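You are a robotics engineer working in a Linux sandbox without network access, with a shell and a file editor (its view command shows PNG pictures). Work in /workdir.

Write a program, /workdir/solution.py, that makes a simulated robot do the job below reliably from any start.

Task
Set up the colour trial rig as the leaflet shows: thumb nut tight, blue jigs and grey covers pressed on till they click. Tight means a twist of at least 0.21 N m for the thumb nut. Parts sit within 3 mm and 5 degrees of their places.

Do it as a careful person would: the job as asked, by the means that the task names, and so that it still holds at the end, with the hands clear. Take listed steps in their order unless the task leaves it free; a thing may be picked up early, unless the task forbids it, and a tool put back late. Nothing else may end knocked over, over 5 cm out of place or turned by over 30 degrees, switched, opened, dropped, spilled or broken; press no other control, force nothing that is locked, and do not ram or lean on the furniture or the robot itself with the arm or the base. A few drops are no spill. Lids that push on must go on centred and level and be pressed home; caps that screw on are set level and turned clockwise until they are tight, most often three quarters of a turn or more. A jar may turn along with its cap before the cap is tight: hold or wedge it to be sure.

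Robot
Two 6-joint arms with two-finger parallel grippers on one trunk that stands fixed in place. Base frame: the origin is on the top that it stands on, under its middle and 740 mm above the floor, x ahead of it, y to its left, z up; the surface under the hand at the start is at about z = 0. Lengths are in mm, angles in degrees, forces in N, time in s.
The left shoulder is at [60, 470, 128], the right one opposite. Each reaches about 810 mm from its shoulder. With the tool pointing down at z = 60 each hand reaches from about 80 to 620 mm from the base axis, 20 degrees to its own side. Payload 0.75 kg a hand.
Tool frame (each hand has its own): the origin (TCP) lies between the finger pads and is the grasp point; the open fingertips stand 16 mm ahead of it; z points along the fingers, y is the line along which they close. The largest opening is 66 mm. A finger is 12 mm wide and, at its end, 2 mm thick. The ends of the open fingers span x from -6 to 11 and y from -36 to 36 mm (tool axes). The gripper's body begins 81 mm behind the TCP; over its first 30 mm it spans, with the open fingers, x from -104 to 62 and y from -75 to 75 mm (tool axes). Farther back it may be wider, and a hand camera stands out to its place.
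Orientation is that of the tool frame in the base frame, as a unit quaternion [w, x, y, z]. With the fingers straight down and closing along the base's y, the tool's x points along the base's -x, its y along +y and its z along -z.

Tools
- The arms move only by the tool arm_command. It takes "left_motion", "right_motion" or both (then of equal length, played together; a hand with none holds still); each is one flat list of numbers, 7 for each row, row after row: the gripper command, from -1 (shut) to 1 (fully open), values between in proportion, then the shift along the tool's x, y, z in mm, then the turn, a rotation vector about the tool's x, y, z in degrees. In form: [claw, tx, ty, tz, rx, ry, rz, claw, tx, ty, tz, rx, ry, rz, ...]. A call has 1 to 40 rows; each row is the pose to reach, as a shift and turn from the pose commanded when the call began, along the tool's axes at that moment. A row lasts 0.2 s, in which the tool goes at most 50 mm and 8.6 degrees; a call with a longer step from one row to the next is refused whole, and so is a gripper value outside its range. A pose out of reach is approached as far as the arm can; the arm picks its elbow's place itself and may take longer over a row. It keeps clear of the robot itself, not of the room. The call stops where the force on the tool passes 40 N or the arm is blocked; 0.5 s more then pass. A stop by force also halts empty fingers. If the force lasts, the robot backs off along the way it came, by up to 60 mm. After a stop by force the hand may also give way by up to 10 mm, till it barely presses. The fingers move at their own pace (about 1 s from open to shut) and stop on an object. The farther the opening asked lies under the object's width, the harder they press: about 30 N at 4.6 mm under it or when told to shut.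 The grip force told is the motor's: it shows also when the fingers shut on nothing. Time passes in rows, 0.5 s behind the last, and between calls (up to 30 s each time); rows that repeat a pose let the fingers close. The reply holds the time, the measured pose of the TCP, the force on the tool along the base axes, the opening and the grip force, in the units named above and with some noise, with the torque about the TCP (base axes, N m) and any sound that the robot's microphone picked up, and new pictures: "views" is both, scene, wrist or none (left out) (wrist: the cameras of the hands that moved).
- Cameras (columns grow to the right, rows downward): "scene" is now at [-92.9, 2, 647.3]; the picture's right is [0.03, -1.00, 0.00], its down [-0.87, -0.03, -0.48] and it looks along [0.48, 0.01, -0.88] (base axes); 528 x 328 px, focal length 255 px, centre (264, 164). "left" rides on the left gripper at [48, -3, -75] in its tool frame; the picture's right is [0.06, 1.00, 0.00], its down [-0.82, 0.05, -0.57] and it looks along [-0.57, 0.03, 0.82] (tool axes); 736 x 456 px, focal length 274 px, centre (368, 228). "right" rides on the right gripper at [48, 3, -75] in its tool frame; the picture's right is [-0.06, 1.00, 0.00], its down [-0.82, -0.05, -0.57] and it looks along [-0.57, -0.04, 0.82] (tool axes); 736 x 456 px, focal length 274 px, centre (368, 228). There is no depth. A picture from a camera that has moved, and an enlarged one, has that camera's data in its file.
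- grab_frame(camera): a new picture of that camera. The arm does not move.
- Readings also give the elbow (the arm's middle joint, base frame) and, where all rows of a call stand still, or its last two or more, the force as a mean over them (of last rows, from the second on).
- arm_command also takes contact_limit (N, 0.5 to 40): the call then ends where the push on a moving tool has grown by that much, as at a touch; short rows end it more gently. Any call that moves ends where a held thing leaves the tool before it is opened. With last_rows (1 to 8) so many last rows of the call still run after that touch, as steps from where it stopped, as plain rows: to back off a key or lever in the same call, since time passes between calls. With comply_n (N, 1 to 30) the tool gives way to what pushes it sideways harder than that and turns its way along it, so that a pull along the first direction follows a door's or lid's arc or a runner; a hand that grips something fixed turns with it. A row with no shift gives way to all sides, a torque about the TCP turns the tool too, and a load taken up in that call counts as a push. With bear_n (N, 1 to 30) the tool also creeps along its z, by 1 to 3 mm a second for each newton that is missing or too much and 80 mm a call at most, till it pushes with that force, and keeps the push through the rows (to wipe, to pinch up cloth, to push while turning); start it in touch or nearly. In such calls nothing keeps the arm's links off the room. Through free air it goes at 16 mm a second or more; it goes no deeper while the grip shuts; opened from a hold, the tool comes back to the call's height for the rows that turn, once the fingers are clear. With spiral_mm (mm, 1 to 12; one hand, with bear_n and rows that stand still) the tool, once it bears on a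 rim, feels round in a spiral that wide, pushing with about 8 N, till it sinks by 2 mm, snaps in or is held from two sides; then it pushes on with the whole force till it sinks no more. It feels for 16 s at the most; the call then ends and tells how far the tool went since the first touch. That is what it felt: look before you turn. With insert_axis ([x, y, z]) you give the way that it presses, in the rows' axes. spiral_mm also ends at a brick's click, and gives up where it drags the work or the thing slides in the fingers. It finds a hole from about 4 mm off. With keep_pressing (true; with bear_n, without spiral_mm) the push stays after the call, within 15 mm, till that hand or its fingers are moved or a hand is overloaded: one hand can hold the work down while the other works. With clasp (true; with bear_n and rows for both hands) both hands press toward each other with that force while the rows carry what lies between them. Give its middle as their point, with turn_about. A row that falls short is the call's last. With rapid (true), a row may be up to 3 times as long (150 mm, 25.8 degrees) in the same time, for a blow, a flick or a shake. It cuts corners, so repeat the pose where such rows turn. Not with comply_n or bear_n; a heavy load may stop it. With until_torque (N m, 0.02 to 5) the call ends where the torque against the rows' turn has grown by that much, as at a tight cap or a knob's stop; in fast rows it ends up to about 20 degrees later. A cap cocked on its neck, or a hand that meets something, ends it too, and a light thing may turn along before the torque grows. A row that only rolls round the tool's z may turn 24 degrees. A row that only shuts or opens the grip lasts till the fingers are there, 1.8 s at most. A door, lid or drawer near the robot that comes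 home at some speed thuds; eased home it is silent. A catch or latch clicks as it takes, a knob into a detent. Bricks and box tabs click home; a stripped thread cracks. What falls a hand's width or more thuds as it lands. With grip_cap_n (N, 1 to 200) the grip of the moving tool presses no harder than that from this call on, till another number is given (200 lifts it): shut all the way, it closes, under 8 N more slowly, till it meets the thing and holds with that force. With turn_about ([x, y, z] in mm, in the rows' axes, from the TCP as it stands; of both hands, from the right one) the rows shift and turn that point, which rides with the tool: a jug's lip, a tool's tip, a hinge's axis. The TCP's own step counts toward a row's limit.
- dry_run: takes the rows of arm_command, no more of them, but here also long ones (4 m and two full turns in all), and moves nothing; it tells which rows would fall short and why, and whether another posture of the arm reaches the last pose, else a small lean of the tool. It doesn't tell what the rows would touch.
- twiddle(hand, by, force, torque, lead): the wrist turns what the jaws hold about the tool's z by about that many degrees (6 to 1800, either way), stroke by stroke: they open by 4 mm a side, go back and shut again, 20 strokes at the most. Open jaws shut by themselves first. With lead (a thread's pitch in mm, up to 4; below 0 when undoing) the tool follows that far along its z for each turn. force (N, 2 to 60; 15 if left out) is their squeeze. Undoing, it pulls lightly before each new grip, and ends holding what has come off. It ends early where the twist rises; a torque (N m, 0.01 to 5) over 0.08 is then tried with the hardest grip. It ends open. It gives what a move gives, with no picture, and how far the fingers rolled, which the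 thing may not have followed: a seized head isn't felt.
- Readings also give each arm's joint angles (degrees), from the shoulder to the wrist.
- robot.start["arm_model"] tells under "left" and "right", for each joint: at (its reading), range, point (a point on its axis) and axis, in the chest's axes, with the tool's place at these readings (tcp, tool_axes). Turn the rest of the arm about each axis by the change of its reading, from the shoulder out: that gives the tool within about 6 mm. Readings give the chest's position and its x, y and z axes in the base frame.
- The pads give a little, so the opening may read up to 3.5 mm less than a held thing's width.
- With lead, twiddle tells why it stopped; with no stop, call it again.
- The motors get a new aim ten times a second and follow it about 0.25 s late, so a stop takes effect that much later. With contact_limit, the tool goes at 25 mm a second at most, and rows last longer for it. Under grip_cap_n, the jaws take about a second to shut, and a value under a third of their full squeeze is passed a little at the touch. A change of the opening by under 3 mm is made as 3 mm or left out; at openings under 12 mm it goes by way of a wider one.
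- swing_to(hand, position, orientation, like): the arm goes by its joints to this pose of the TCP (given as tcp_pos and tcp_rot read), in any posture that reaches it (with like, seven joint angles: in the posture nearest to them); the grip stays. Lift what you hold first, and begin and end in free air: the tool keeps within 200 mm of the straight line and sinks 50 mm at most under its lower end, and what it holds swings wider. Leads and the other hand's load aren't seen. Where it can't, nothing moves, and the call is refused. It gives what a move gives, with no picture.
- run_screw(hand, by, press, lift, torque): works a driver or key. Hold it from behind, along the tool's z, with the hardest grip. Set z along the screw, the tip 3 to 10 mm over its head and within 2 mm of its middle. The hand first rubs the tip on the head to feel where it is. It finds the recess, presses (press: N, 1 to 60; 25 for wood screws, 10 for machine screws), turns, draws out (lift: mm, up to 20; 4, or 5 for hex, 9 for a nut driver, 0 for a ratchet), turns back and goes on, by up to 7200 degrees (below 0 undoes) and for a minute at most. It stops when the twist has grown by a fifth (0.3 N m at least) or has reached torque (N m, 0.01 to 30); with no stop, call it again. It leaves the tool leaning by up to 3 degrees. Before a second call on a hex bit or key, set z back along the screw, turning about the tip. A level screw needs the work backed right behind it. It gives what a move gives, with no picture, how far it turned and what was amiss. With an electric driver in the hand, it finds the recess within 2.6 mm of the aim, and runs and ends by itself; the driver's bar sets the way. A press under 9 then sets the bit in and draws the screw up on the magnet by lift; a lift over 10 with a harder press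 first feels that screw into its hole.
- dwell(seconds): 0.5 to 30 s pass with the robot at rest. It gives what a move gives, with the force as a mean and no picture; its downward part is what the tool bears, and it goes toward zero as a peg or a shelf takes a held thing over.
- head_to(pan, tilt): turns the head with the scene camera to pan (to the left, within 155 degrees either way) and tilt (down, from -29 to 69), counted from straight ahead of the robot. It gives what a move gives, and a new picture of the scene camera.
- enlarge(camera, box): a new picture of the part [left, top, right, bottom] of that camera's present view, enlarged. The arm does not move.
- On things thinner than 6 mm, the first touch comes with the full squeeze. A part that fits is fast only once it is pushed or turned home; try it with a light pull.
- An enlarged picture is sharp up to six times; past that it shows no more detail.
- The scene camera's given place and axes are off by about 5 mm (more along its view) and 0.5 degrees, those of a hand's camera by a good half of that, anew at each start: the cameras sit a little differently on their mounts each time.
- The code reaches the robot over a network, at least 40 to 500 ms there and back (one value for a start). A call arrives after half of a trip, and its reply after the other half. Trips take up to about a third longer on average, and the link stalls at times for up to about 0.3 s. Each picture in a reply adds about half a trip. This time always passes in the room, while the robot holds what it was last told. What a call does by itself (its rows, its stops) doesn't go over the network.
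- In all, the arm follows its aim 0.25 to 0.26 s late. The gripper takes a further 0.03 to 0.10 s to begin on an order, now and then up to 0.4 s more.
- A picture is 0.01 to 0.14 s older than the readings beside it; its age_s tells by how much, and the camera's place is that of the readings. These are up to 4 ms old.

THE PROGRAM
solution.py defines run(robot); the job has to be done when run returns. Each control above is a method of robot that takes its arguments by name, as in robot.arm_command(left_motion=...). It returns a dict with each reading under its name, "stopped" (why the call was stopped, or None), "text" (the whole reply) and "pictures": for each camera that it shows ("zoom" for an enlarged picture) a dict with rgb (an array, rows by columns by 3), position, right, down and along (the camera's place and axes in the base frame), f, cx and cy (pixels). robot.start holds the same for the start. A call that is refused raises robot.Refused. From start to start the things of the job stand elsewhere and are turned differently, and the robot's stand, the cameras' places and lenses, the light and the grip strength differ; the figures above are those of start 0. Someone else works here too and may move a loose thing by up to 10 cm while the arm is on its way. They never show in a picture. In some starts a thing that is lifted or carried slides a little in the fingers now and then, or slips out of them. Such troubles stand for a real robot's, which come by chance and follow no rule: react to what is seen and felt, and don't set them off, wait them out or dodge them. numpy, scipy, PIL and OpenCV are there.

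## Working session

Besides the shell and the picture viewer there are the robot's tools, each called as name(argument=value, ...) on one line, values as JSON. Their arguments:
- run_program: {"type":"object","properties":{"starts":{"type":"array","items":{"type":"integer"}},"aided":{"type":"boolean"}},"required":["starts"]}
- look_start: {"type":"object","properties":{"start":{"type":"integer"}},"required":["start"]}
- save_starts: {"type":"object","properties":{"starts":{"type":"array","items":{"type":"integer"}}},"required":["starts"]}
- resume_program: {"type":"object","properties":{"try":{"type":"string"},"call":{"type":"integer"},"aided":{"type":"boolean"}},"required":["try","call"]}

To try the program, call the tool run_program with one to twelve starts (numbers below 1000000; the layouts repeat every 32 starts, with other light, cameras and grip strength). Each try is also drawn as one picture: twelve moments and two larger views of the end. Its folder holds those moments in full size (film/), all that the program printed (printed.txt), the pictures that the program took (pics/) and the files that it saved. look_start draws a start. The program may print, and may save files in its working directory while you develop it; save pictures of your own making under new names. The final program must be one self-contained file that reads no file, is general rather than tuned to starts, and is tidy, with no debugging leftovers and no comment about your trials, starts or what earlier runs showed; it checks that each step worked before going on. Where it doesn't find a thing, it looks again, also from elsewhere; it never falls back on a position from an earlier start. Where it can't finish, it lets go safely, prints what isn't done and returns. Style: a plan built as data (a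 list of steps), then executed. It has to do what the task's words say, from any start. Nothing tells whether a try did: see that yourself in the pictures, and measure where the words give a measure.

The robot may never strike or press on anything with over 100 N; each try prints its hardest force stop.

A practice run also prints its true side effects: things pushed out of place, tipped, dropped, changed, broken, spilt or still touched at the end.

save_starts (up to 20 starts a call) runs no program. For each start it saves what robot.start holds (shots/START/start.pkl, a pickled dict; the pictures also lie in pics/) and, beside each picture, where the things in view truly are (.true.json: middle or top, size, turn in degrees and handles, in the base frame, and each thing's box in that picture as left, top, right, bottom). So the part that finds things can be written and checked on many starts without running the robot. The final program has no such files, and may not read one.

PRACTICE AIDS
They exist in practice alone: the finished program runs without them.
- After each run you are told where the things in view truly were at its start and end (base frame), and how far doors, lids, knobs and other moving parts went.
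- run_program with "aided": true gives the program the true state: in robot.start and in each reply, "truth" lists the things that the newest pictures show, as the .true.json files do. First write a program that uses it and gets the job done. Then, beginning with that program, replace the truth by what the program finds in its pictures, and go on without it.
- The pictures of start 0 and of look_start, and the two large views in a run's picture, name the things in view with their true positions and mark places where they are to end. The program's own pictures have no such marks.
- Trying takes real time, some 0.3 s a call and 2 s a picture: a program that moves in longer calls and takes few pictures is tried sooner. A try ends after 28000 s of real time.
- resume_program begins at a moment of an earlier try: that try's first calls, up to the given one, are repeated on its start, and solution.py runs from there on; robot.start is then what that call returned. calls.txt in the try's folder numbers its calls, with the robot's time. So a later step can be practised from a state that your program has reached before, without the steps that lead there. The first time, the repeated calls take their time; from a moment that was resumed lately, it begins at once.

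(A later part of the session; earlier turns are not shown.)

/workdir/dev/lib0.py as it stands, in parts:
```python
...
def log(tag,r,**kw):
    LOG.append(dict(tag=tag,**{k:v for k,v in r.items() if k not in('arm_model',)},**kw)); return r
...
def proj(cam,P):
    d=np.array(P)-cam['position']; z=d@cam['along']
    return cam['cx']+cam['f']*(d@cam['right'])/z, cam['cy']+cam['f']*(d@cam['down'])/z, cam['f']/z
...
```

View /tmp/m1.png

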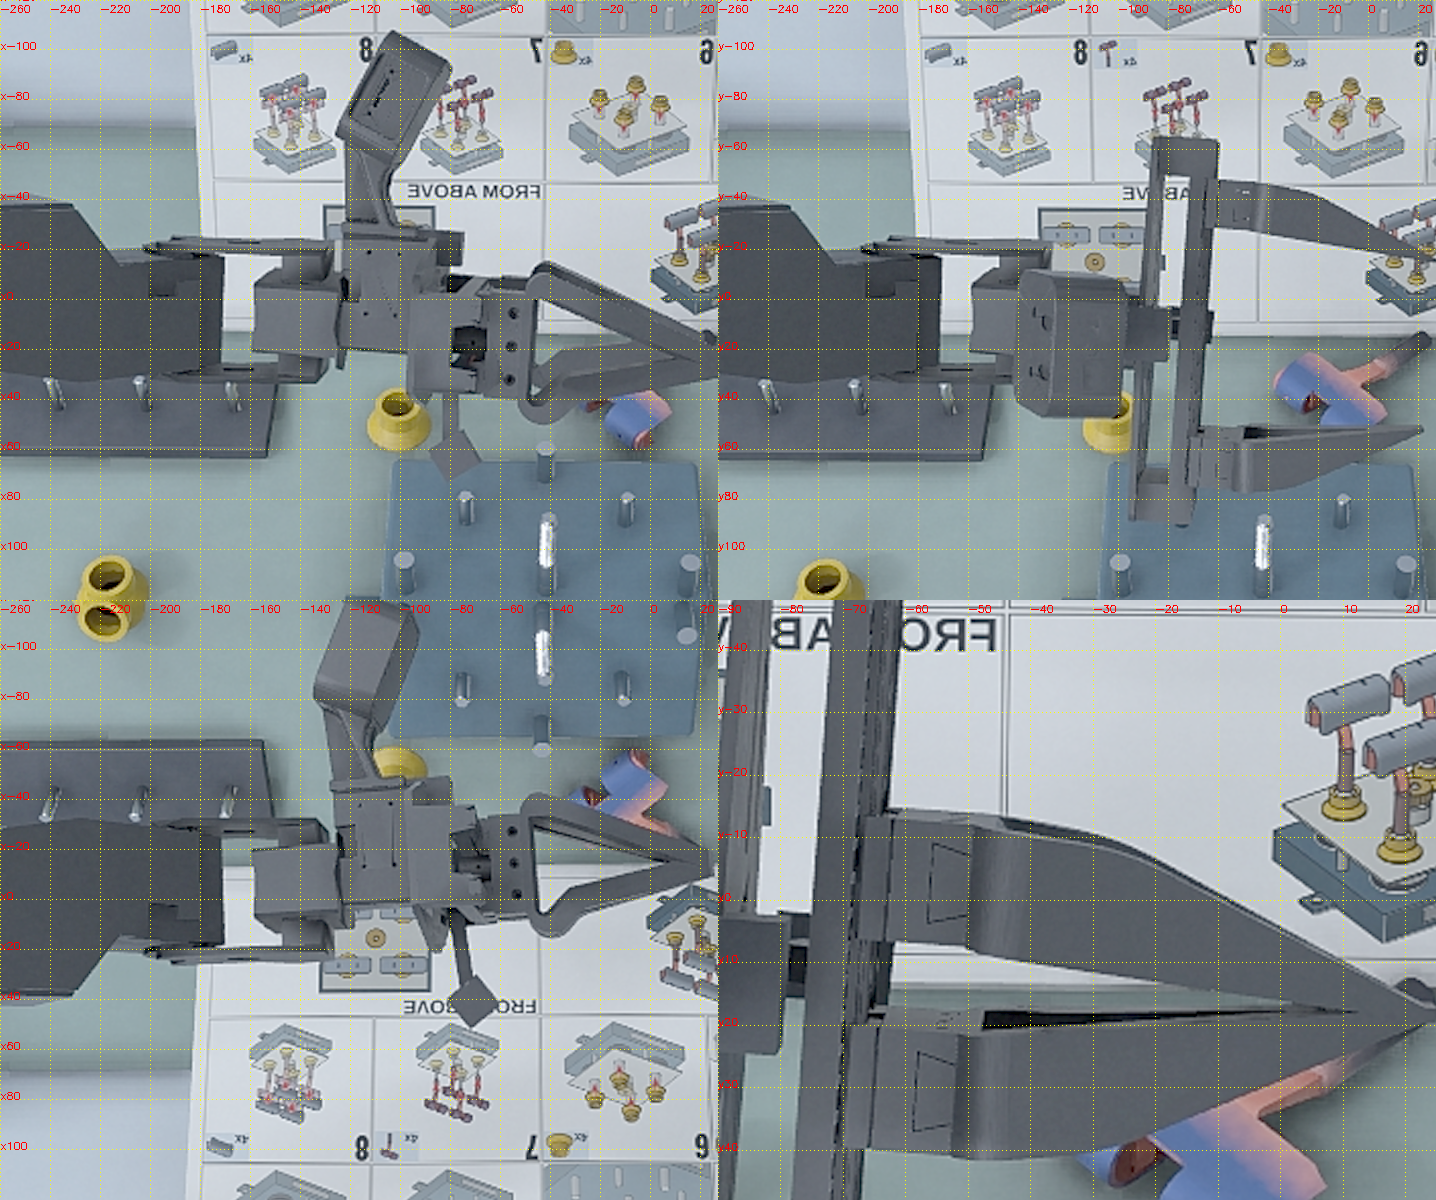

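```bash
cd /workdir; mkdir -p src; cat > src/a_geometry.py <<'EOF'
import cv2
import numpy as np
from scipy import ndimage
from scipy.spatial import ConvexHull, cKDTree
from scipy.spatial.transform import Rotation

# --------------------------------------------------------------------------
# Rigid transforms (4 x 4, mm and degrees)
# --------------------------------------------------------------------------

UP = np.array([0.0, 0.0, 1.0])


def pose(R=None, p=(0, 0, 0)):
    T = np.eye(4)
    if R is not None:
        T[:3, :3] = R
    T[:3, 3] = p
    return T


def shift(x=0.0, y=0.0, z=0.0):
    return pose(None, (x, y, z))


def _turn(degrees, i, j):
    c, s = np.cos(np.radians(degrees)), np.sin(np.radians(degrees))
    T = np.eye(4)
    T[i, i], T[i, j], T[j, i], T[j, j] = c, -s, s, c
    return T


def rx(degrees):
    return _turn(degrees, 1, 2)


def ry(degrees):
    return _turn(degrees, 2, 0)


def rz(degrees):
    return _turn(degrees, 0, 1)


def inv(T):
    return pose(T[:3, :3].T, -T[:3, :3].T @ T[:3, 3])


def apply(T, points):
    return np.asarray(points, float) @ T[:3, :3].T + T[:3, 3]


def from_twist(v):
    """A shift v[:3] and a rotation vector v[3:] as a transform."""
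    return pose(cv2.Rodrigues(np.radians(np.asarray(v[3:], float)))[0], v[:3])


def to_twist(T):
    return np.r_[T[:3, 3], Rotation.from_matrix(T[:3, :3]).as_rotvec(degrees=True)]


def unit(v):
    v = np.asarray(v, float)
    return v / np.maximum(np.linalg.norm(v, axis=-1, keepdims=True), 1e-9)


def wrap(degrees, period=360.0):
    return (degrees + period / 2) % period - period / 2


def heading(v):
    return float(np.degrees(np.arctan2(v[1], v[0])))


def angle_between(a, b):
    return float(np.degrees(np.arccos(np.clip(unit(a) @ unit(b), -1, 1))))


def swing(a, b):
    """The smallest rotation that takes direction a to direction b."""
    return from_twist(np.r_[0, 0, 0, unit(np.cross(a, b)) * angle_between(a, b)])


def about(point, T):
    """The transform T, carried out about a point."""
    return shift(*point) @ T @ shift(*-np.asarray(point, float))


DOWN = ry(180)

EOF
cat > src/b_shapes.py <<'EOF'
# --------------------------------------------------------------------------
# Shapes: unions of convex solids, with the curves that show on them
# --------------------------------------------------------------------------


class Solid:
    """A convex body. Its tag names its material."""

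    def __init__(self, points, tag):
        hull = ConvexHull(points)
        self.points = np.asarray(points, float)[hull.vertices]
        self.planes = np.unique(np.round(hull.equations, 5), axis=0)
        self.centre = (self.points.min(0) + self.points.max(0)) / 2
        self.radius = np.linalg.norm(self.points - self.centre, axis=1).max()
        self.tag = tag

    def entry(self, eye, rays):
        """How far along each unit ray the body begins (inf where it is missed)."""
        out = np.full(len(rays), np.inf)
        to_centre = self.centre - eye
        near = to_centre @ to_centre - (rays @ to_centre) ** 2 < self.radius ** 2
        if near.any():
            slope = rays[near] @ self.planes[:, :3].T
            slope[np.abs(slope) < 1e-9] = 1e-9
            t = -(self.planes[:, :3] @ eye + self.planes[:, 3]) / slope
            first = np.where(slope < 0, t, 0).max(1)
            last = np.where(slope > 0, t, np.inf).min(1)
            out[near] = np.where(first < last, first, np.inf)
        return out


class Shape:
    def __init__(self, solids, curves=()):
        self.solids, self.curves = list(solids), list(curves)
        self.points = np.vstack([s.points for s in self.solids])
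        self.centre = (self.points.min(0) + self.points.max(0)) / 2
        self.radius = np.linalg.norm(self.points - self.centre, axis=1).max()

    def entry(self, T, eye, rays):
        """Distance to the shape at pose T along world rays, and the solid that is met."""
        eye, rays = apply(inv(T), eye), rays @ T[:3, :3]
        t = np.array([s.entry(eye, rays) for s in self.solids])
        return t.min(0), t.argmin(0)


def ring(radius, z, at=(0, 0), n=32):
    a = np.arange(n) * 2 * np.pi / n
    return np.c_[at[0] + radius * np.cos(a), at[1] + radius * np.sin(a), np.full(n, float(z))]


def turned(profile, tag, at=(0, 0), n=32):
    """A convex body of revolution from (radius, height) pairs."""
    return Solid(np.vstack([ring(r, z, at, n) for r, z in profile]), tag)


def corners(x, y, z):
    return np.array([(a, b, c) for a in x for b in y for c in z], float)


def box(x, y, z, tag):
    return Solid(corners(x, y, z), tag)


def bevelled(half, z, bevel, tag):
    b, (low, high) = half - bevel, z
    inner = (low + bevel, high - bevel)
    return Solid(np.vstack([corners((-half, half), (-b, b), inner),
                            corners((-b, b), (-half, half), inner),
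                            corners((-b, b), (-b, b), z)]), tag)


EOF
cat > /tmp/t.py <<'EOF'
import pickle,numpy as np
for st in (0,3):
    L=pickle.load(open(f'/workdir/runs/005_start{st}/log.pkl','rb'))
    for e in L[:9]:
        for c,p in (e.get('pictures') or {}).items():
            im=p['rgb'].astype(float); print(st,e['tag'],c,im.shape,np.median(im.reshape(-1,3),0), np.median(np.abs(np.diff(im,axis=1))))
EOF
python3 /tmp/t.py; python3 -c "import cv2,scipy,numpy;print(cv2.__version__,scipy.__version__,numpy.__version__)"; which gcc cc pyflakes ruff; python3 -c "import matplotlib" 
```

```text
0 start scene (328, 528, 3) [ 82.  99. 104.] 1.0
0 start right (456, 736, 3) [100. 108. 106.] 1.0
0 start left (456, 736, 3) [102. 117. 118.] 1.0
0 head scene (328, 528, 3) [ 97. 117. 123.] 1.0
0 zoom zoom (328, 528, 3) [ 81.  99. 103.] 1.0
0 view right (456, 736, 3) [85. 93. 97.] 1.0
0 view right (456, 736, 3) [ 98. 109. 108.] 1.0
0 view right (456, 736, 3) [91. 99. 94.] 1.0
0 view right (456, 736, 3) [ 97. 107. 101.] 1.0
3 start scene (328, 528, 3) [ 91. 106. 100.] 3.0
3 start right (456, 736, 3) [ 87. 104.  98.] 1.0
3 start left (456, 736, 3) [81. 94. 92.] 2.0
3 head scene (328, 528, 3) [104. 122. 116.] 2.0
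3 zoom zoom (328, 528, 3) [ 94. 111. 104.] 2.0
3 view right (456, 736, 3) [85. 99. 95.] 1.0
3 view right (456, 736, 3) [ 95. 112. 106.] 1.0
3 view right (456, 736, 3) [ 90. 107. 101.] 1.0
3 view right (456, 736, 3) [ 86. 101.  96.] 1.0
4.12.0 1.16.1 2.3.5which: no gcc in (/usr/local/sbin:/usr/local/bin:/usr/sbin:/usr/bin:/sbin:/bin)
which: no cc in (/usr/local/sbin:/usr/local/bin:/usr/sbin:/usr/bin:/sbin:/bin)
which: no pyflakes in (/usr/local/sbin:/usr/local/bin:/usr/sbin:/usr/bin:/sbin:/bin)
which: no ruff in (/usr/local/sbin:/usr/local/bin:/usr/sbin:/usr/bin:/sbin:/bin)
Traceback (most recent call last):
  File "<string>", line 1, in <module>
    import matplotlib
ModuleNotFoundError: No module named 'matplotlib'
```

```bash
cd /workdir; cat > src/d_vision.py <<'EOF'
# --------------------------------------------------------------------------
# Pictures, and fitting shapes to their edges
# --------------------------------------------------------------------------


def camera_pose(picture):
    axes = np.c_[picture["right"], picture["down"], picture["along"]]
    return pose(Rotation.from_matrix(axes).as_matrix(), picture["position"])


class View:
    """A picture with the pose T of its camera; screens are (shape, pose) pairs that hide things."""

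    def __init__(self, picture, T):
        self.rgb = np.ascontiguousarray(picture["rgb"][..., :3])
        self.f, self.c = float(picture["f"]), np.array([picture["cx"], picture["cy"]], float)
        self.size = np.array(self.rgb.shape[1::-1])
        self.T = T
        self.blocked = np.zeros(self.rgb.shape[:2], bool)
        self.screens = []
        self.colour = colour_of(self.rgb)

    @property
    def eye(self):
        return self.T[:3, 3]

    def project(self, points):
        q = (np.asarray(points, float) - self.eye) @ self.T[:3, :3]
        return self.c + self.f * q[..., :2] / np.maximum(q[..., 2:], 1.0)

    def depth(self, points):
        return (np.asarray(points, float) - self.eye) @ self.T[:3, 2]

    def rays(self, pixels):
        d = (np.asarray(pixels, float) - self.c) / self.f
        return unit(np.concatenate([d, np.ones_like(d[..., :1])], -1) @ self.T[:3, :3].T)

    def on_level(self, pixels, z):
        d = self.rays(pixels)
        return self.eye + d * ((z - self.eye[2]) / np.minimum(d[..., 2:], -1e-3))

    def shows(self, pixels, border=2):
        ok = np.all((pixels > border) & (pixels < self.size - border), -1)
        i = np.clip(pixels, 0, self.size - 1).astype(int)
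        return ok & ~self.blocked[i[..., 1], i[..., 0]]

    def sample(self, image, pixels):
        p = np.asarray(pixels, np.float32) - 0.5
        grid = p.reshape(-1, p.shape[-2], 2) if p.ndim > 2 else p[None]
        out = cv2.remap(image, grid, None, cv2.INTER_LINEAR, borderMode=cv2.BORDER_REPLICATE)
        return out.reshape(p.shape[:-1] + image.shape[2:])


def colour_of(rgb):
    """Logarithmic brightness, red over green and blue over green."""
    r, g, b = cv2.split(np.log(cv2.GaussianBlur(rgb.astype(np.float32), (0, 0), 0.8) + 14))
    return cv2.merge([(r + g + b) / 3, r - g, b - g])


def outline(shape, T, view, spacing, others=()):
    """Points of the shape's visible edges (its own frame), their normals in the picture,
    and the materials on their inner and outer sides."""
    eye = apply(inv(T), view.eye)
    loops = []
    for solid in shape.solids:
        world = apply(T, solid.points)
        if view.depth(world).min() > 8:
            order = cv2.convexHull(view.project(world).astype(np.float32), returnPoints=False)[:, 0]
            loops.append((solid.points[np.r_[order, order[0]]], solid))
    loops += [(curve, None) for curve in shape.curves if view.depth(apply(T, curve)).min() > 8]
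    points, normals, owners = [], [], []
    for line, solid in loops:
        uv = view.project(apply(T, line))
        run = np.r_[0, np.cumsum(np.linalg.norm(np.diff(uv, axis=0), axis=1))]
        at = np.arange(spacing / 2, min(run[-1], 4000), spacing)
        k = np.clip(np.searchsorted(run, at) - 1, 0, len(line) - 2)
        part = ((at - run[k]) / np.maximum(run[k + 1] - run[k], 1e-9))[:, None]
        along = unit(uv[k + 1] - uv[k])
        points.append(line[k] * (1 - part) + line[k + 1] * part)
        normals.append(np.c_[along[:, 1], -along[:, 0]])
        owners += [solid.tag if solid else "curve"] * len(at)
    if not owners:
        return np.zeros((0, 3)), np.zeros((0, 2)), np.zeros(0, str), np.zeros(0, str)
    points, normals, owners = np.vstack(points), np.vstack(normals), np.array(owners)
    uv = view.project(apply(T, points))
    keep = view.shows(uv)
    points, normals, owners, uv = points[keep], normals[keep], owners[keep], uv[keep]
    distance = np.linalg.norm(points - eye, axis=1)
    beside = view.rays(uv + normals * (0.25 * view.f / distance)[:, None])
    reach, met = shape.entry(T, view.eye, beside)
    behind = np.where(np.isfinite(reach), np.array([s.tag for s in shape.solids])[met], "")
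    seam = (reach < distance + 1.5) & (behind == owners)
    keep = (reach > distance - 1.5) & ~seam
    for other, place in list(others) + view.screens:
        keep &= other.entry(place, view.eye, beside)[0] > distance - 1.5
    return points[keep], normals[keep], owners[keep], behind[keep]


CONTRAST = np.array([1.0, 2.0, 2.0], np.float32)


def edge_profiles(view, uv, normals, reach):
    """The colour step at each pixel along the normals, from -reach to reach."""
    steps = np.arange(-reach - 1, reach + 2)
    pixels = uv[:, None] + steps[None, :, None] * normals[:, None]
    colours = view.sample(view.colour, pixels) * CONTRAST
    clear = view.shows(pixels, 1)
    return (colours[:, 2:] - colours[:, :-2]) * (clear[:, 2:] & clear[:, :-2])[..., None]


def nearest_edges(strength, spread):
    """For each profile the offset and strength of its likeliest edge."""
    reach = strength.shape[1] // 2
    offsets = np.arange(1 - reach, reach)
    left, mid, right = strength[:, :-2], strength[:, 1:-1], strength[:, 2:]
    merit = np.where((mid >= left) & (mid > right), mid / (mid + 0.25), 0) * np.exp(-0.5 * (offsets / spread) ** 2)
    k = merit.argmax(1)
    rows = np.arange(len(k))
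    a, b, c = left[rows, k], mid[rows, k], right[rows, k]
    fine = np.clip(0.5 * (a - c) / np.minimum(a - 2 * b + c, -1e-6), -0.5, 0.5)
    return offsets[k] + fine, np.where(merit[rows, k] > 0, b, 0)


def pixel_jacobian(view, world, normals, frame):
    """How far edge points move along their normals for a twist (mm, degrees) given in a frame."""
    q = (world - view.eye) @ view.T[:3, :3]
    g = np.c_[normals, -(normals * q[:, :2]).sum(1) / q[:, 2]] * (view.f / q[:, 2:])
    g = g @ view.T[:3, :3].T @ frame[:3, :3]
    return np.c_[g, np.radians(np.cross(apply(inv(frame), world), g))]


class Fit:
    """A pose found in pictures: support is the share of its outline that lies on edges."""

    def __init__(self, T, support, count, information):
        self.T, self.support, self.count, self.information = T, support, count, information


def fit(shape, start, views, sigma, reaches=(10, 6, 4, 3, 3), prior=None, others=(), spacing=4.0):
    """Refines a pose. sigma bounds the twist, in the shape's own frame, away from the prior pose."""
    prior = start if prior is None else prior
    stiffness = np.diag(1 / np.square(np.maximum(sigma, 1e-3)))
    T, information, hits = start, np.zeros((6, 6)), np.zeros(0)
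    for reach in reaches:
        rows, gaps, weights = [], [], []
        for view in views:
            points, normals, inner, outer = outline(shape, T, view, spacing, others)
            if len(points) == 0:
                continue
            world = apply(T, points)
            steps = edge_profiles(view, view.project(world), normals, reach)
            gap, strength = nearest_edges(np.linalg.norm(steps, axis=2), 0.6 * reach)
            rows.append(pixel_jacobian(view, world, normals, T))
            gaps.append(gap)
            weights.append(np.clip((strength - 0.03) / 0.12, 0, 1))
        if not rows:
            return Fit(T, 0.0, 0, np.zeros((6, 6)))
        J, gap, weight = np.vstack(rows), np.concatenate(gaps), np.concatenate(weights)
        away, step = to_twist(inv(prior) @ T), np.zeros(6)
        for scale in np.geomspace(0.6 * reach, max(0.15 * reach, 0.6), 6):
            w = weight / (1 + ((gap - J @ step) / scale) ** 2) ** 2
            information = J.T @ (J * w[:, None]) / 2
            step = np.linalg.solve(information + stiffness, J.T @ (w * gap) / 2 - stiffness @ away)
        T = T @ from_twist(step)
        hits = weight * (np.abs(gap - J @ step) < 1.3)
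    return Fit(T, float(hits.mean()), len(hits), information)


def best_offset(shape, T, view, reach, others=()):
    """The shift in pixels that lays the shape's outline best on the picture's edges."""
    points, normals, _, _ = outline(shape, T, view, 5.0, others)
    if len(points) < 10:
        return np.zeros(2)
    uv = view.project(apply(T, points))
    steps = np.clip(np.linalg.norm(edge_profiles(view, uv, normals, int(1.5 * reach) + 1), axis=2), 0, 0.25)
    steps = ndimage.gaussian_filter1d(steps, 1.5, axis=1)
    grid = np.mgrid[-reach:reach + 1, -reach:reach + 1].reshape(2, -1).T
    k = np.rint(grid @ normals.T).astype(int) + steps.shape[1] // 2
    return grid[steps[np.arange(len(uv)), k].sum(1).argmax()].astype(float)


EOF
cat > dev/dv.py <<'EOF'
import pickle,sys,glob,os,time
G={}
def load(names=None):
    for f in sorted(glob.glob('/workdir/src/*.py')):
        if names is None or os.path.basename(f)[0] in names: exec(compile(open(f).read(),f,'exec'),G)
    return G
def draw(view,shape,T,im=None,col=(0,255,0),k=1,others=()):
    cv2=G['cv2']; np=G['np']
    if im is None: im=cv2.resize(view.rgb,None,fx=k,fy=k,interpolation=cv2.INTER_CUBIC)
    P,n,a,b=G['outline'](shape,T,view,3.0/k,others)
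    for u,v in view.project(G['apply'](T,P))*k: im[int(v),int(u)]=col
    return im
def sheet(ims,cols,out='/tmp/m1.png',scale=1.0):
    cv2=G['cv2']; np=G['np']
    h=max(i.shape[0] for i in ims); w=max(i.shape[1] for i in ims)
    M=np.zeros((h*((len(ims)+cols-1)//cols),w*cols,3),'u1')
    for k,i in enumerate(ims): M[(k//cols)*h:(k//cols)*h+i.shape[0],(k%cols)*w:(k%cols)*w+i.shape[1]]=i
    if scale!=1: M=cv2.resize(M,None,fx=scale,fy=scale,interpolation=cv2.INTER_AREA)
    cv2.imwrite(out,M[...,::-1])
def text(im,s,at=(3,14),col=(255,255,0)):
    G['cv2'].putText(im,s,at,0,0.45,col,1,G['cv2'].LINE_AA); return im
EOF
cat > dev/cal1.py <<'EOF'
import sys; sys.path.insert(0,'/workdir/dev')
from dv import *; globals().update(load('abd'))
np.set_printoptions(precision=1,suppress=True,linewidth=160)
def mkbase(half=85,h=28,bev=2.,pin=50,post=52,stud=88):
    S=[bevelled(half,(0,h),bev,'base')]; C=[]
    for a in (1,-1):
        S.append(box((-11,11),(a*half,a*(half+22)),(0,4),'base'))
        for b in (1,-1): S.append(turned([(4,h),(4,pin-1),(3,pin)],'steel',(a*42.43,b*42.43),16))
        for at in ((a*72,0),(0,a*72)):
            S.append(turned([(5,h),(5,post)],'steel',at,16)); C.append(ring(5,post,at,16)[np.r_[:16,0]])
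    S.append(turned([(5,h),(5,post)],'steel',n=16)); S.append(turned([(4,post),(4,stud-1),(3,stud)],'steel',n=16))
    return Shape(S,C)
def fingermask(v):
    d=(cv2.GaussianBlur(v.rgb,(0,0),1.5).max(2)<62).astype('u1'); d[:150]=0
    d=cv2.morphologyEx(d,cv2.MORPH_OPEN,np.ones((9,9)))
    v.blocked=cv2.dilate(d,np.ones((9,9)))>0
if __name__=='__main__':
  B=mkbase(); out={}
  for st in (0,3):
    L=pickle.load(open(f'/workdir/runs/005_start{st}/log.pkl','rb'))
    z=[e for e in L if e['tag']=='zoom'][0]['pictures']['zoom']; v=View(z,camera_pose(z))
    T=shift(336,20,0) if st==0 else shift(335,40,0)
    for _ in range(2):
        o=best_offset(B,T,v,40); T=shift(*v.on_level(v.project(T[:3,3])+o,0))
    F=fit(B,T,[v],[9,9,9,.5,.5,5],(10,8,6,4,3,3)); TB=F.T; print(st,to_twist(TB),F.support)
    ims=[draw(v,B,TB)]; res=[]
    for e in L:
        if e['tag']!='view' or not e.get('pictures'): continue
        h=e['hand']; p=e['pictures'][h]; v=View(p,camera_pose(p)); fingermask(v); t0=time.time()
        best=None
        for roll in (-4,0,4):
            T=about(v.eye,from_twist(np.r_[0,0,0,v.T[:3,2]*roll]))@TB
            o=best_offset(B,T,v,36); c=v.project(T[:3,3]); T=about(v.eye,swing(v.rays(c),v.rays(c+o)))@T
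            F=fit(B,T,[v],[15,15,15,5,5,5],(12,10,8,6,4,3,3))
            if best is None or F.support>best.support: best=F
        F=best; Tc=TB@inv(F.T)@v.T
        res.append(dict(hand=h,q=np.delete(e[h+'_joint angles'],2),Tread=v.T,Ttrue=Tc,F=F,cmd=e['cmd'],e={k:x for k,x in e.items() if k not in('pictures','truth')}))
        print(h,res[-1]['q'],'d',Tc[:3,3]-v.eye,'rot',to_twist(Tc@inv(v.T))[3:],round(F.support,2),F.count,round(time.time()-t0,1)) if len(res)%4==0 else None
        ims.append(text(draw(v,B,F.T),f'{F.support:.2f}'))
    out[st]=(TB,res)
    if st==0: sheet(ims[:6],2)
    print(np.round([r['F'].support for r in res],2)*100)
  pickle.dump({k:(a,[{**r,'F':vars(r['F'])} for r in b]) for k,(a,b) in out.items()},open('/tmp/cal1.pkl','wb'))
EOF
python3 dev/cal1.py
```

```text
0 [339.4  20.8  -3.2   0.    0.3   0.5] 0.8920201063156128
right [ 71.1   8.2 103.8 -35.2  45.6  86.1] d [ 4.6 -3.  -4.3] rot [-3.5 -3.4  3.7] 0.77 378 0.3
right [ 38.4  45.5  26.4  27.3 108.1  19.8] d [  7.5  -0.7 -10.4] rot [-3.  -1.1  2.5] 0.89 301 0.2
right [ 37.4  41.   41.4  31.1 101.1  50.7] d [  3.2  -1.1 -11.2] rot [-2.8 -1.5  3.2] 0.85 308 0.2
right [ 86.   40.7  43.5 -39.1 100.7 118.7] d [-2.5 -1.5 -4.5] rot [-2.9 -3.2  1.8] 0.87 312 0.2
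right [ 42.9  30.3  59.5  21.9  86.9 -46.9] d [10.8  1.2 -6.4] rot [-3.1 -1.4  3.8] 0.9 364 0.2
right [38.7 29.7 66.5 30.  82.2 63.7] d [ -0.7  -1.1 -10.6] rot [-3.  -1.9  4.1] 0.84 305 0.2
left [43.4 30.5 62.5 24.6 83.2 44.5] d [ -0.4 -11.1 -11.3] rot [ 2.2 -3.1 -1. ] 0.71 346 0.2
left [49.9  3.6 85.2  9.6 71.5  8.7] d [-4.3 -2.4 -3.7] rot [ 1. -4. -1.] 0.64 295 0.2
left [ 69.8  16.2  71.7 -15.1  78.8  68.1] d [ -1.1 -10.1  -7.1] rot [ 0.5 -4.  -1.5] 0.83 310 0.2
left [ 87.1  15.2  80.7 -33.7  78.  111.6] d [ -3.4 -12.8  -3. ] rot [ 0.1 -3.4 -2.1] 0.82 329 0.2
left [ 36.6  31.6  49.2  27.8  98.5 -66.8] d [ -5.   -6.3 -12.9] rot [ 1.1 -2.9 -0.4] 0.86 320 0.2
left [ 82.2  54.5  19.8 -35.6 110.4 -65.5] d [-10.   -6.4  -7.9] rot [ 0.4 -3.4 -1. ] 0.83 308 0.2
left [ 75.3  52.   17.9 -26.  115.6 -40.1] d [-11.3  -3.7  -7.5] rot [-1.  -4.1 -0.5] 0.87 303 0.2
[82. 81. 85. 77. 79. 88. 84. 89. 60. 87. 84. 85. 89. 84. 83. 87. 90. 85. 90. 90. 91. 86. 85. 84. 88. 91. 84. 71. 38. 65. 90. 64. 92. 36. 86. 83. 80. 72. 89.
 82. 88. 38. 84. 86. 77. 41. 88. 83. 37. 90. 24. 87.]
3 [338.3  15.3   2.   -0.4   0.1   0.1] 0.8827113509178162
right [ 71.2   8.4 103.6 -35.2  45.8  86.2] d [-5.1  2.5  1. ] rot [2.2 0.  0.5] 0.81 382 0.3
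right [ 38.5  45.9  25.7  27.  108.3  19.6] d [-1.4  4.6 -2.1] rot [ 0.4 -0.8 -2.8] 0.87 276 0.2
right [ 37.4  41.2  41.   31.2 101.4  50.9] d [-0.3  4.4 -2.4] rot [-0.1 -0.9 -3. ] 0.85 307 0.3
right [ 86.   40.5  43.8 -39.1 100.5 118.6] d [-2.4  4.6 -2.4] rot [ 1.9 -1.7  0.6] 0.86 348 0.2
right [ 42.8  30.   59.7  21.9  86.7 -47.2] d [-2.7  1.9 -0.1] rot [-0.1 -1.  -2.3] 0.86 332 0.2
right [38.8 29.9 66.1 30.  82.3 63.8] d [ 0.1  2.7 -0.9] rot [-0.4 -1.2 -2.7] 0.8 314 0.2
left [43.3 30.4 62.3 24.7 83.3 44.3] d [-2.2 -4.9 -2.5] rot [ 1.9 -1.6 -3.6] 0.81 305 0.2
left [49.8  3.4 85.3  9.8 71.6  8.5] d [-1.5  1.4 -4.9] rot [ 1.9 -2.3 -2.9] 0.9 312 0.2
left [ 69.7  16.3  71.7 -15.2  78.6  68.4] d [-0.1 -2.8  0.2] rot [ 2.4 -2.  -2.3] 0.82 301 0.2
left [ 87.   14.9  81.3 -33.7  77.7 111.6] d [-0.3 -6.7  1.4] rot [ 2.2 -2.4 -1.6] 0.78 329 0.2
left [ 36.6  31.4  49.3  28.   98.4 -66.9] d [ 8.  -1.9 -5.8] rot [ 1.5 -0.3 -3.2] 0.86 318 0.2
left [ 82.1  55.4  17.2 -35.7 111.4 -66.3] d [ 0.  -3.2  5.3] rot [ 2.5 -1.1 -0.8] 0.77 343 0.2
left [ 75.4  50.8  20.  -25.9 114.3 -39.2] d [-0.1 -0.8  5.4] rot [ 2.  -0.9 -1.2] 0.87 337 0.2
[82. 86. 80. 81. 82. 86. 76. 87. 90. 84. 79. 85. 89. 84. 86. 86. 89. 87. 86. 86. 89. 82. 78. 80. 86. 86. 79. 81. 83. 75. 85. 90. 88. 82. 86. 82. 80. 72. 90.
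 78. 90. 80. 87. 86. 79. 80. 88. 77. 83. 88. 82. 87.]
```

View /tmp/m1.png

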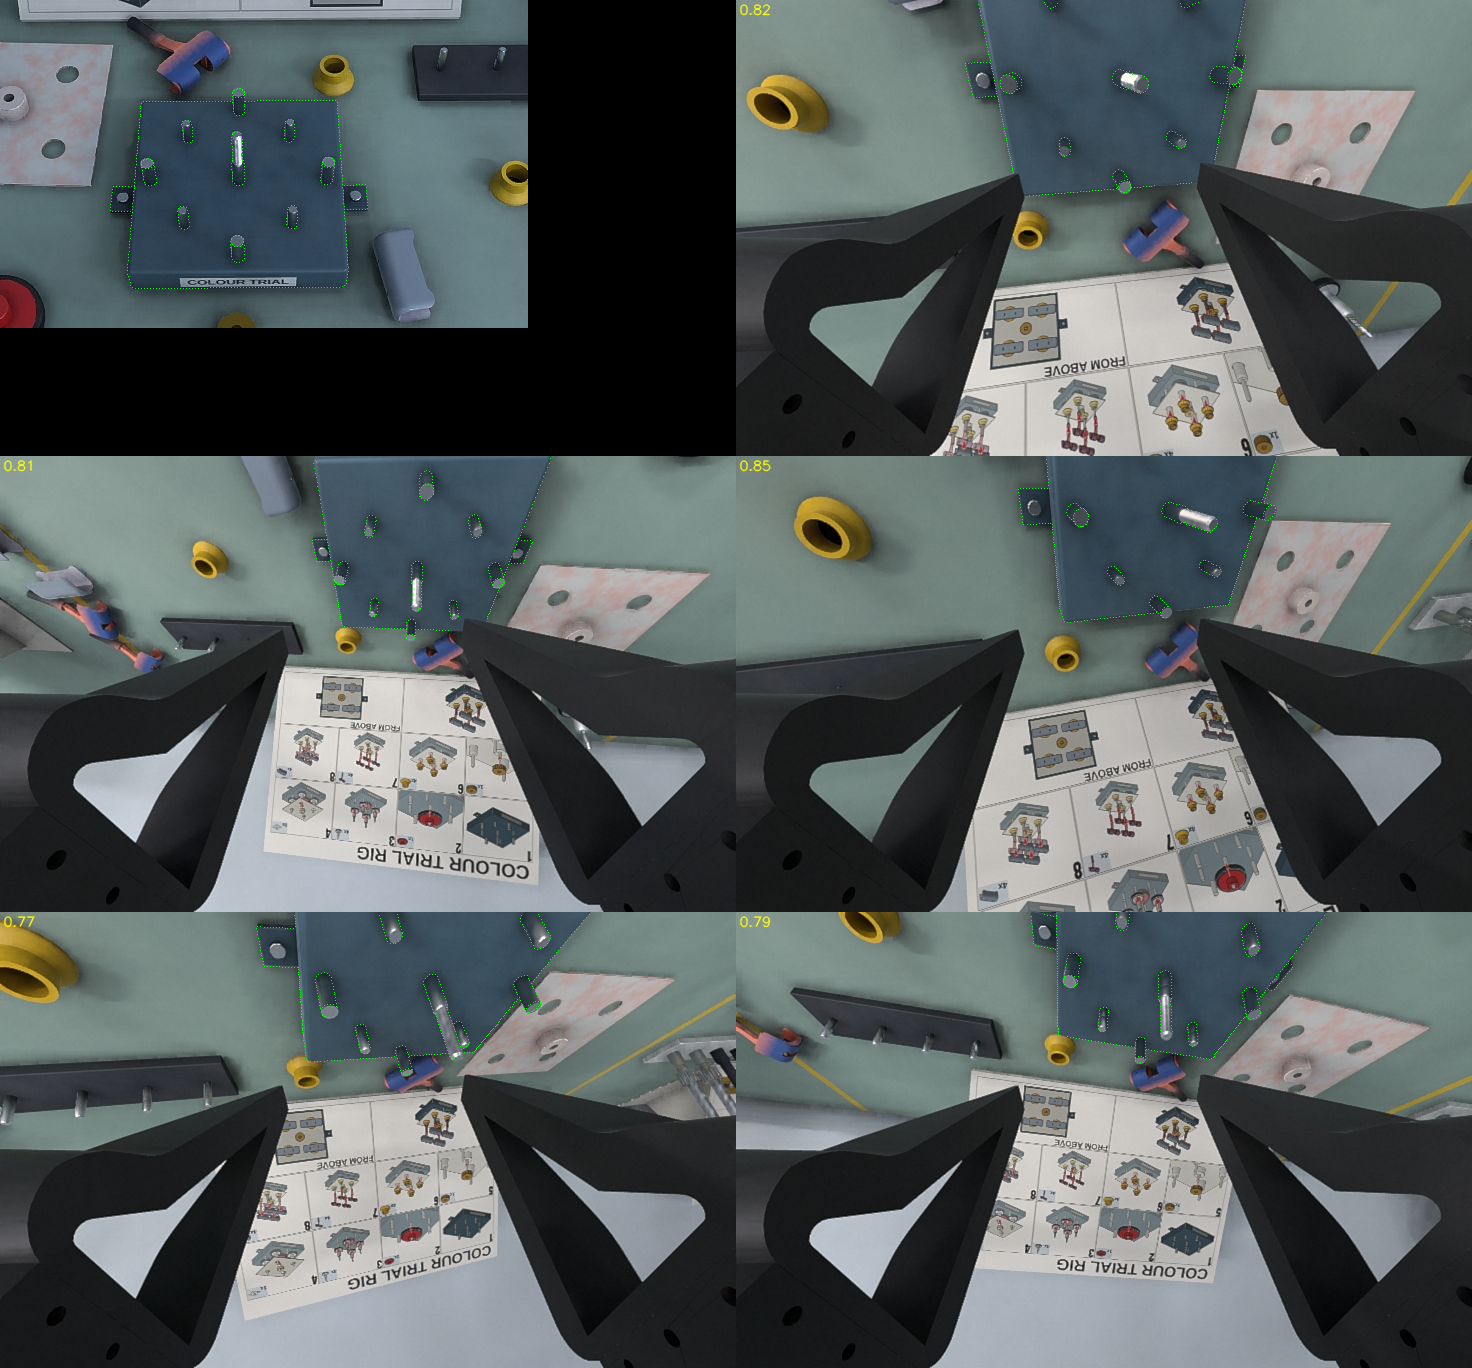

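```bash
cd /workdir; cat > dev/shapefit.py <<'EOF'
import sys; sys.path.insert(0,'/workdir/dev')
from dv import *; globals().update(load('abd'))
def refine(mk,par,items,sigma,free=None,iters=4,reach=4,spacing=3.0,psig=3.0,verbose=True):
    """items: list of [T,[views]]; joint Gauss-Newton over shape parameters and poses."""
    names=list(free or par)
    for it in range(iters):
        S=mk(**par); S2=[mk(**{**par,n:par[n]+0.3}) for n in names]
        H=np.eye(len(names))/psig**2; g=np.zeros(len(names)); sup=[]
        for item in items:
            F=fit(S,item[0],item[1],sigma,(reach,3,3),spacing=spacing); item[0]=T=F.T; sup.append(F.support)
            Js=[];gs=[];ws=[]
            for v in item[1]:
                P,n,_,_=outline(S,T,v,spacing)
                if len(P)<5: continue
                W=apply(T,P); uv=v.project(W)
                gap,s=nearest_edges(np.linalg.norm(edge_profiles(v,uv,n,reach),axis=2),0.6*reach)
                w=np.clip((s-0.03)/0.12,0,1)/(1+(gap/(0.35*reach))**2)**2
                D=np.zeros((len(P),len(names)))
                for k,s2 in enumerate(S2):
                    P2,n2,_,_=outline(s2,T,v,1.0); u2=v.project(apply(T,P2))
                    d,j=cKDTree(np.c_[u2,n2*6]).query(np.c_[uv,n*6]); x=((u2[j]-uv)*n2[j]).sum(1)
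                    D[:,k]=np.where(d<2.5+0.5*v.f/np.linalg.norm(W-v.eye,axis=1),x,0)/0.3
                Js.append(np.c_[D,pixel_jacobian(v,W,n,T)]); gs.append(gap); ws.append(w)
            J=np.vstack(Js); gp=np.concatenate(gs); w=np.concatenate(ws); A=J.T@(J*w[:,None]); b=J.T@(w*gp); m=len(names)
            Ap=np.linalg.inv(A[m:,m:]+np.diag(1/np.square(np.maximum(sigma,1e-3))))
            H+=A[:m,:m]-A[:m,m:]@Ap@A[m:,:m]; g+=b[:m]-A[:m,m:]@Ap@b[m:]
        d=np.clip(np.linalg.solve(H,g)*1.3,-1.5,1.5)
        for k,n in enumerate(names): par[n]=round(float(par[n]+d[k]),2)
        if verbose: print(round(float(np.mean(sup)),3),{n:par[n] for n in names},flush=True)
    return par
EOF
cat > dev/cal2.py <<'EOF'
import sys; sys.path.insert(0,'/workdir/dev')
from shapefit import *
from cal1 import fingermask
def mkbase(half=85,h=28,bev=2.,pin=50,post=52,stud=88,pr=4,por=5,pd=72,tabw=11,tabl=22,tabh=4,sr=4):
    S=[bevelled(half,(0,h),bev,'base')]; C=[]
    for a in (1,-1):
        S.append(box((-tabw,tabw),(a*half,a*(half+tabl)),(0,tabh),'base'))
        for b in (1,-1): S.append(turned([(pr,h),(pr,pin-1),(pr-1,pin)],'steel',(a*42.43,b*42.43),16))
        for at in ((a*pd,0),(0,a*pd)):
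            S.append(turned([(por,h),(por,post)],'steel',at,16)); C.append(ring(por,post,at,16)[np.r_[:16,0]])
    S.append(turned([(5,h),(5,post)],'steel',n=16)); S.append(turned([(sr,post),(sr,stud-1),(sr-1,stud)],'steel',n=16))
    return Shape(S,C)
D=pickle.load(open('/tmp/cal1.pkl','rb')); items=[]
for st in (0,3):
    L=[e for e in pickle.load(open(f'/workdir/runs/005_start{st}/log.pkl','rb')) if e['tag']=='view' and e.get('pictures')]
    for e,r in list(zip(L,D[st][1]))[::3]:
        if r['F']['support']<0.75: continue
        p=e['pictures'][e['hand']]; v=View(p,camera_pose(p)); fingermask(v); items.append([r['F']['T'],[v]])
par=dict(half=85,h=28,bev=2.,pin=50,post=52,stud=88,pr=4,por=5,pd=72,tabw=11,tabl=22,tabh=4,sr=4)
refine(mkbase,par,items,[15,15,15,5,5,5],iters=5)
EOF
time python3 dev/cal2.py
```

```text
0.838 {'half': 84.81, 'h': 28.6, 'bev': 2.79, 'pin': 50.65, 'post': 53.43, 'stud': 88.8, 'pr': 3.79, 'por': 5.04, 'pd': 72.05, 'tabw': 11.44, 'tabl': 21.74, 'tabh': 2.5, 'sr': 4.13}
0.883 {'half': 84.71, 'h': 28.81, 'bev': 2.77, 'pin': 50.97, 'post': 53.73, 'stud': 89.62, 'pr': 3.73, 'por': 5.08, 'pd': 72.01, 'tabw': 11.65, 'tabl': 21.9, 'tabh': 2.34, 'sr': 4.15}
0.886 {'half': 84.65, 'h': 29.6, 'bev': 2.8, 'pin': 51.78, 'post': 54.51, 'stud': 90.95, 'pr': 3.71, 'por': 5.09, 'pd': 71.98, 'tabw': 11.81, 'tabl': 21.92, 'tabh': 3.01, 'sr': 4.14}
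0.89 {'half': 84.64, 'h': 29.88, 'bev': 2.78, 'pin': 52.1, 'post': 54.8, 'stud': 91.46, 'pr': 3.7, 'por': 5.09, 'pd': 71.97, 'tabw': 11.73, 'tabl': 21.89, 'tabh': 3.36, 'sr': 4.12}
0.893 {'half': 84.63, 'h': 30.08, 'bev': 2.75, 'pin': 52.33, 'post': 55.01, 'stud': 91.72, 'pr': 3.7, 'por': 5.09, 'pd': 71.96, 'tabw': 11.68, 'tabl': 21.87, 'tabh': 3.63, 'sr': 4.12}
real	0m20.622s
user	0m20.058s
sys	0m0.491s
```

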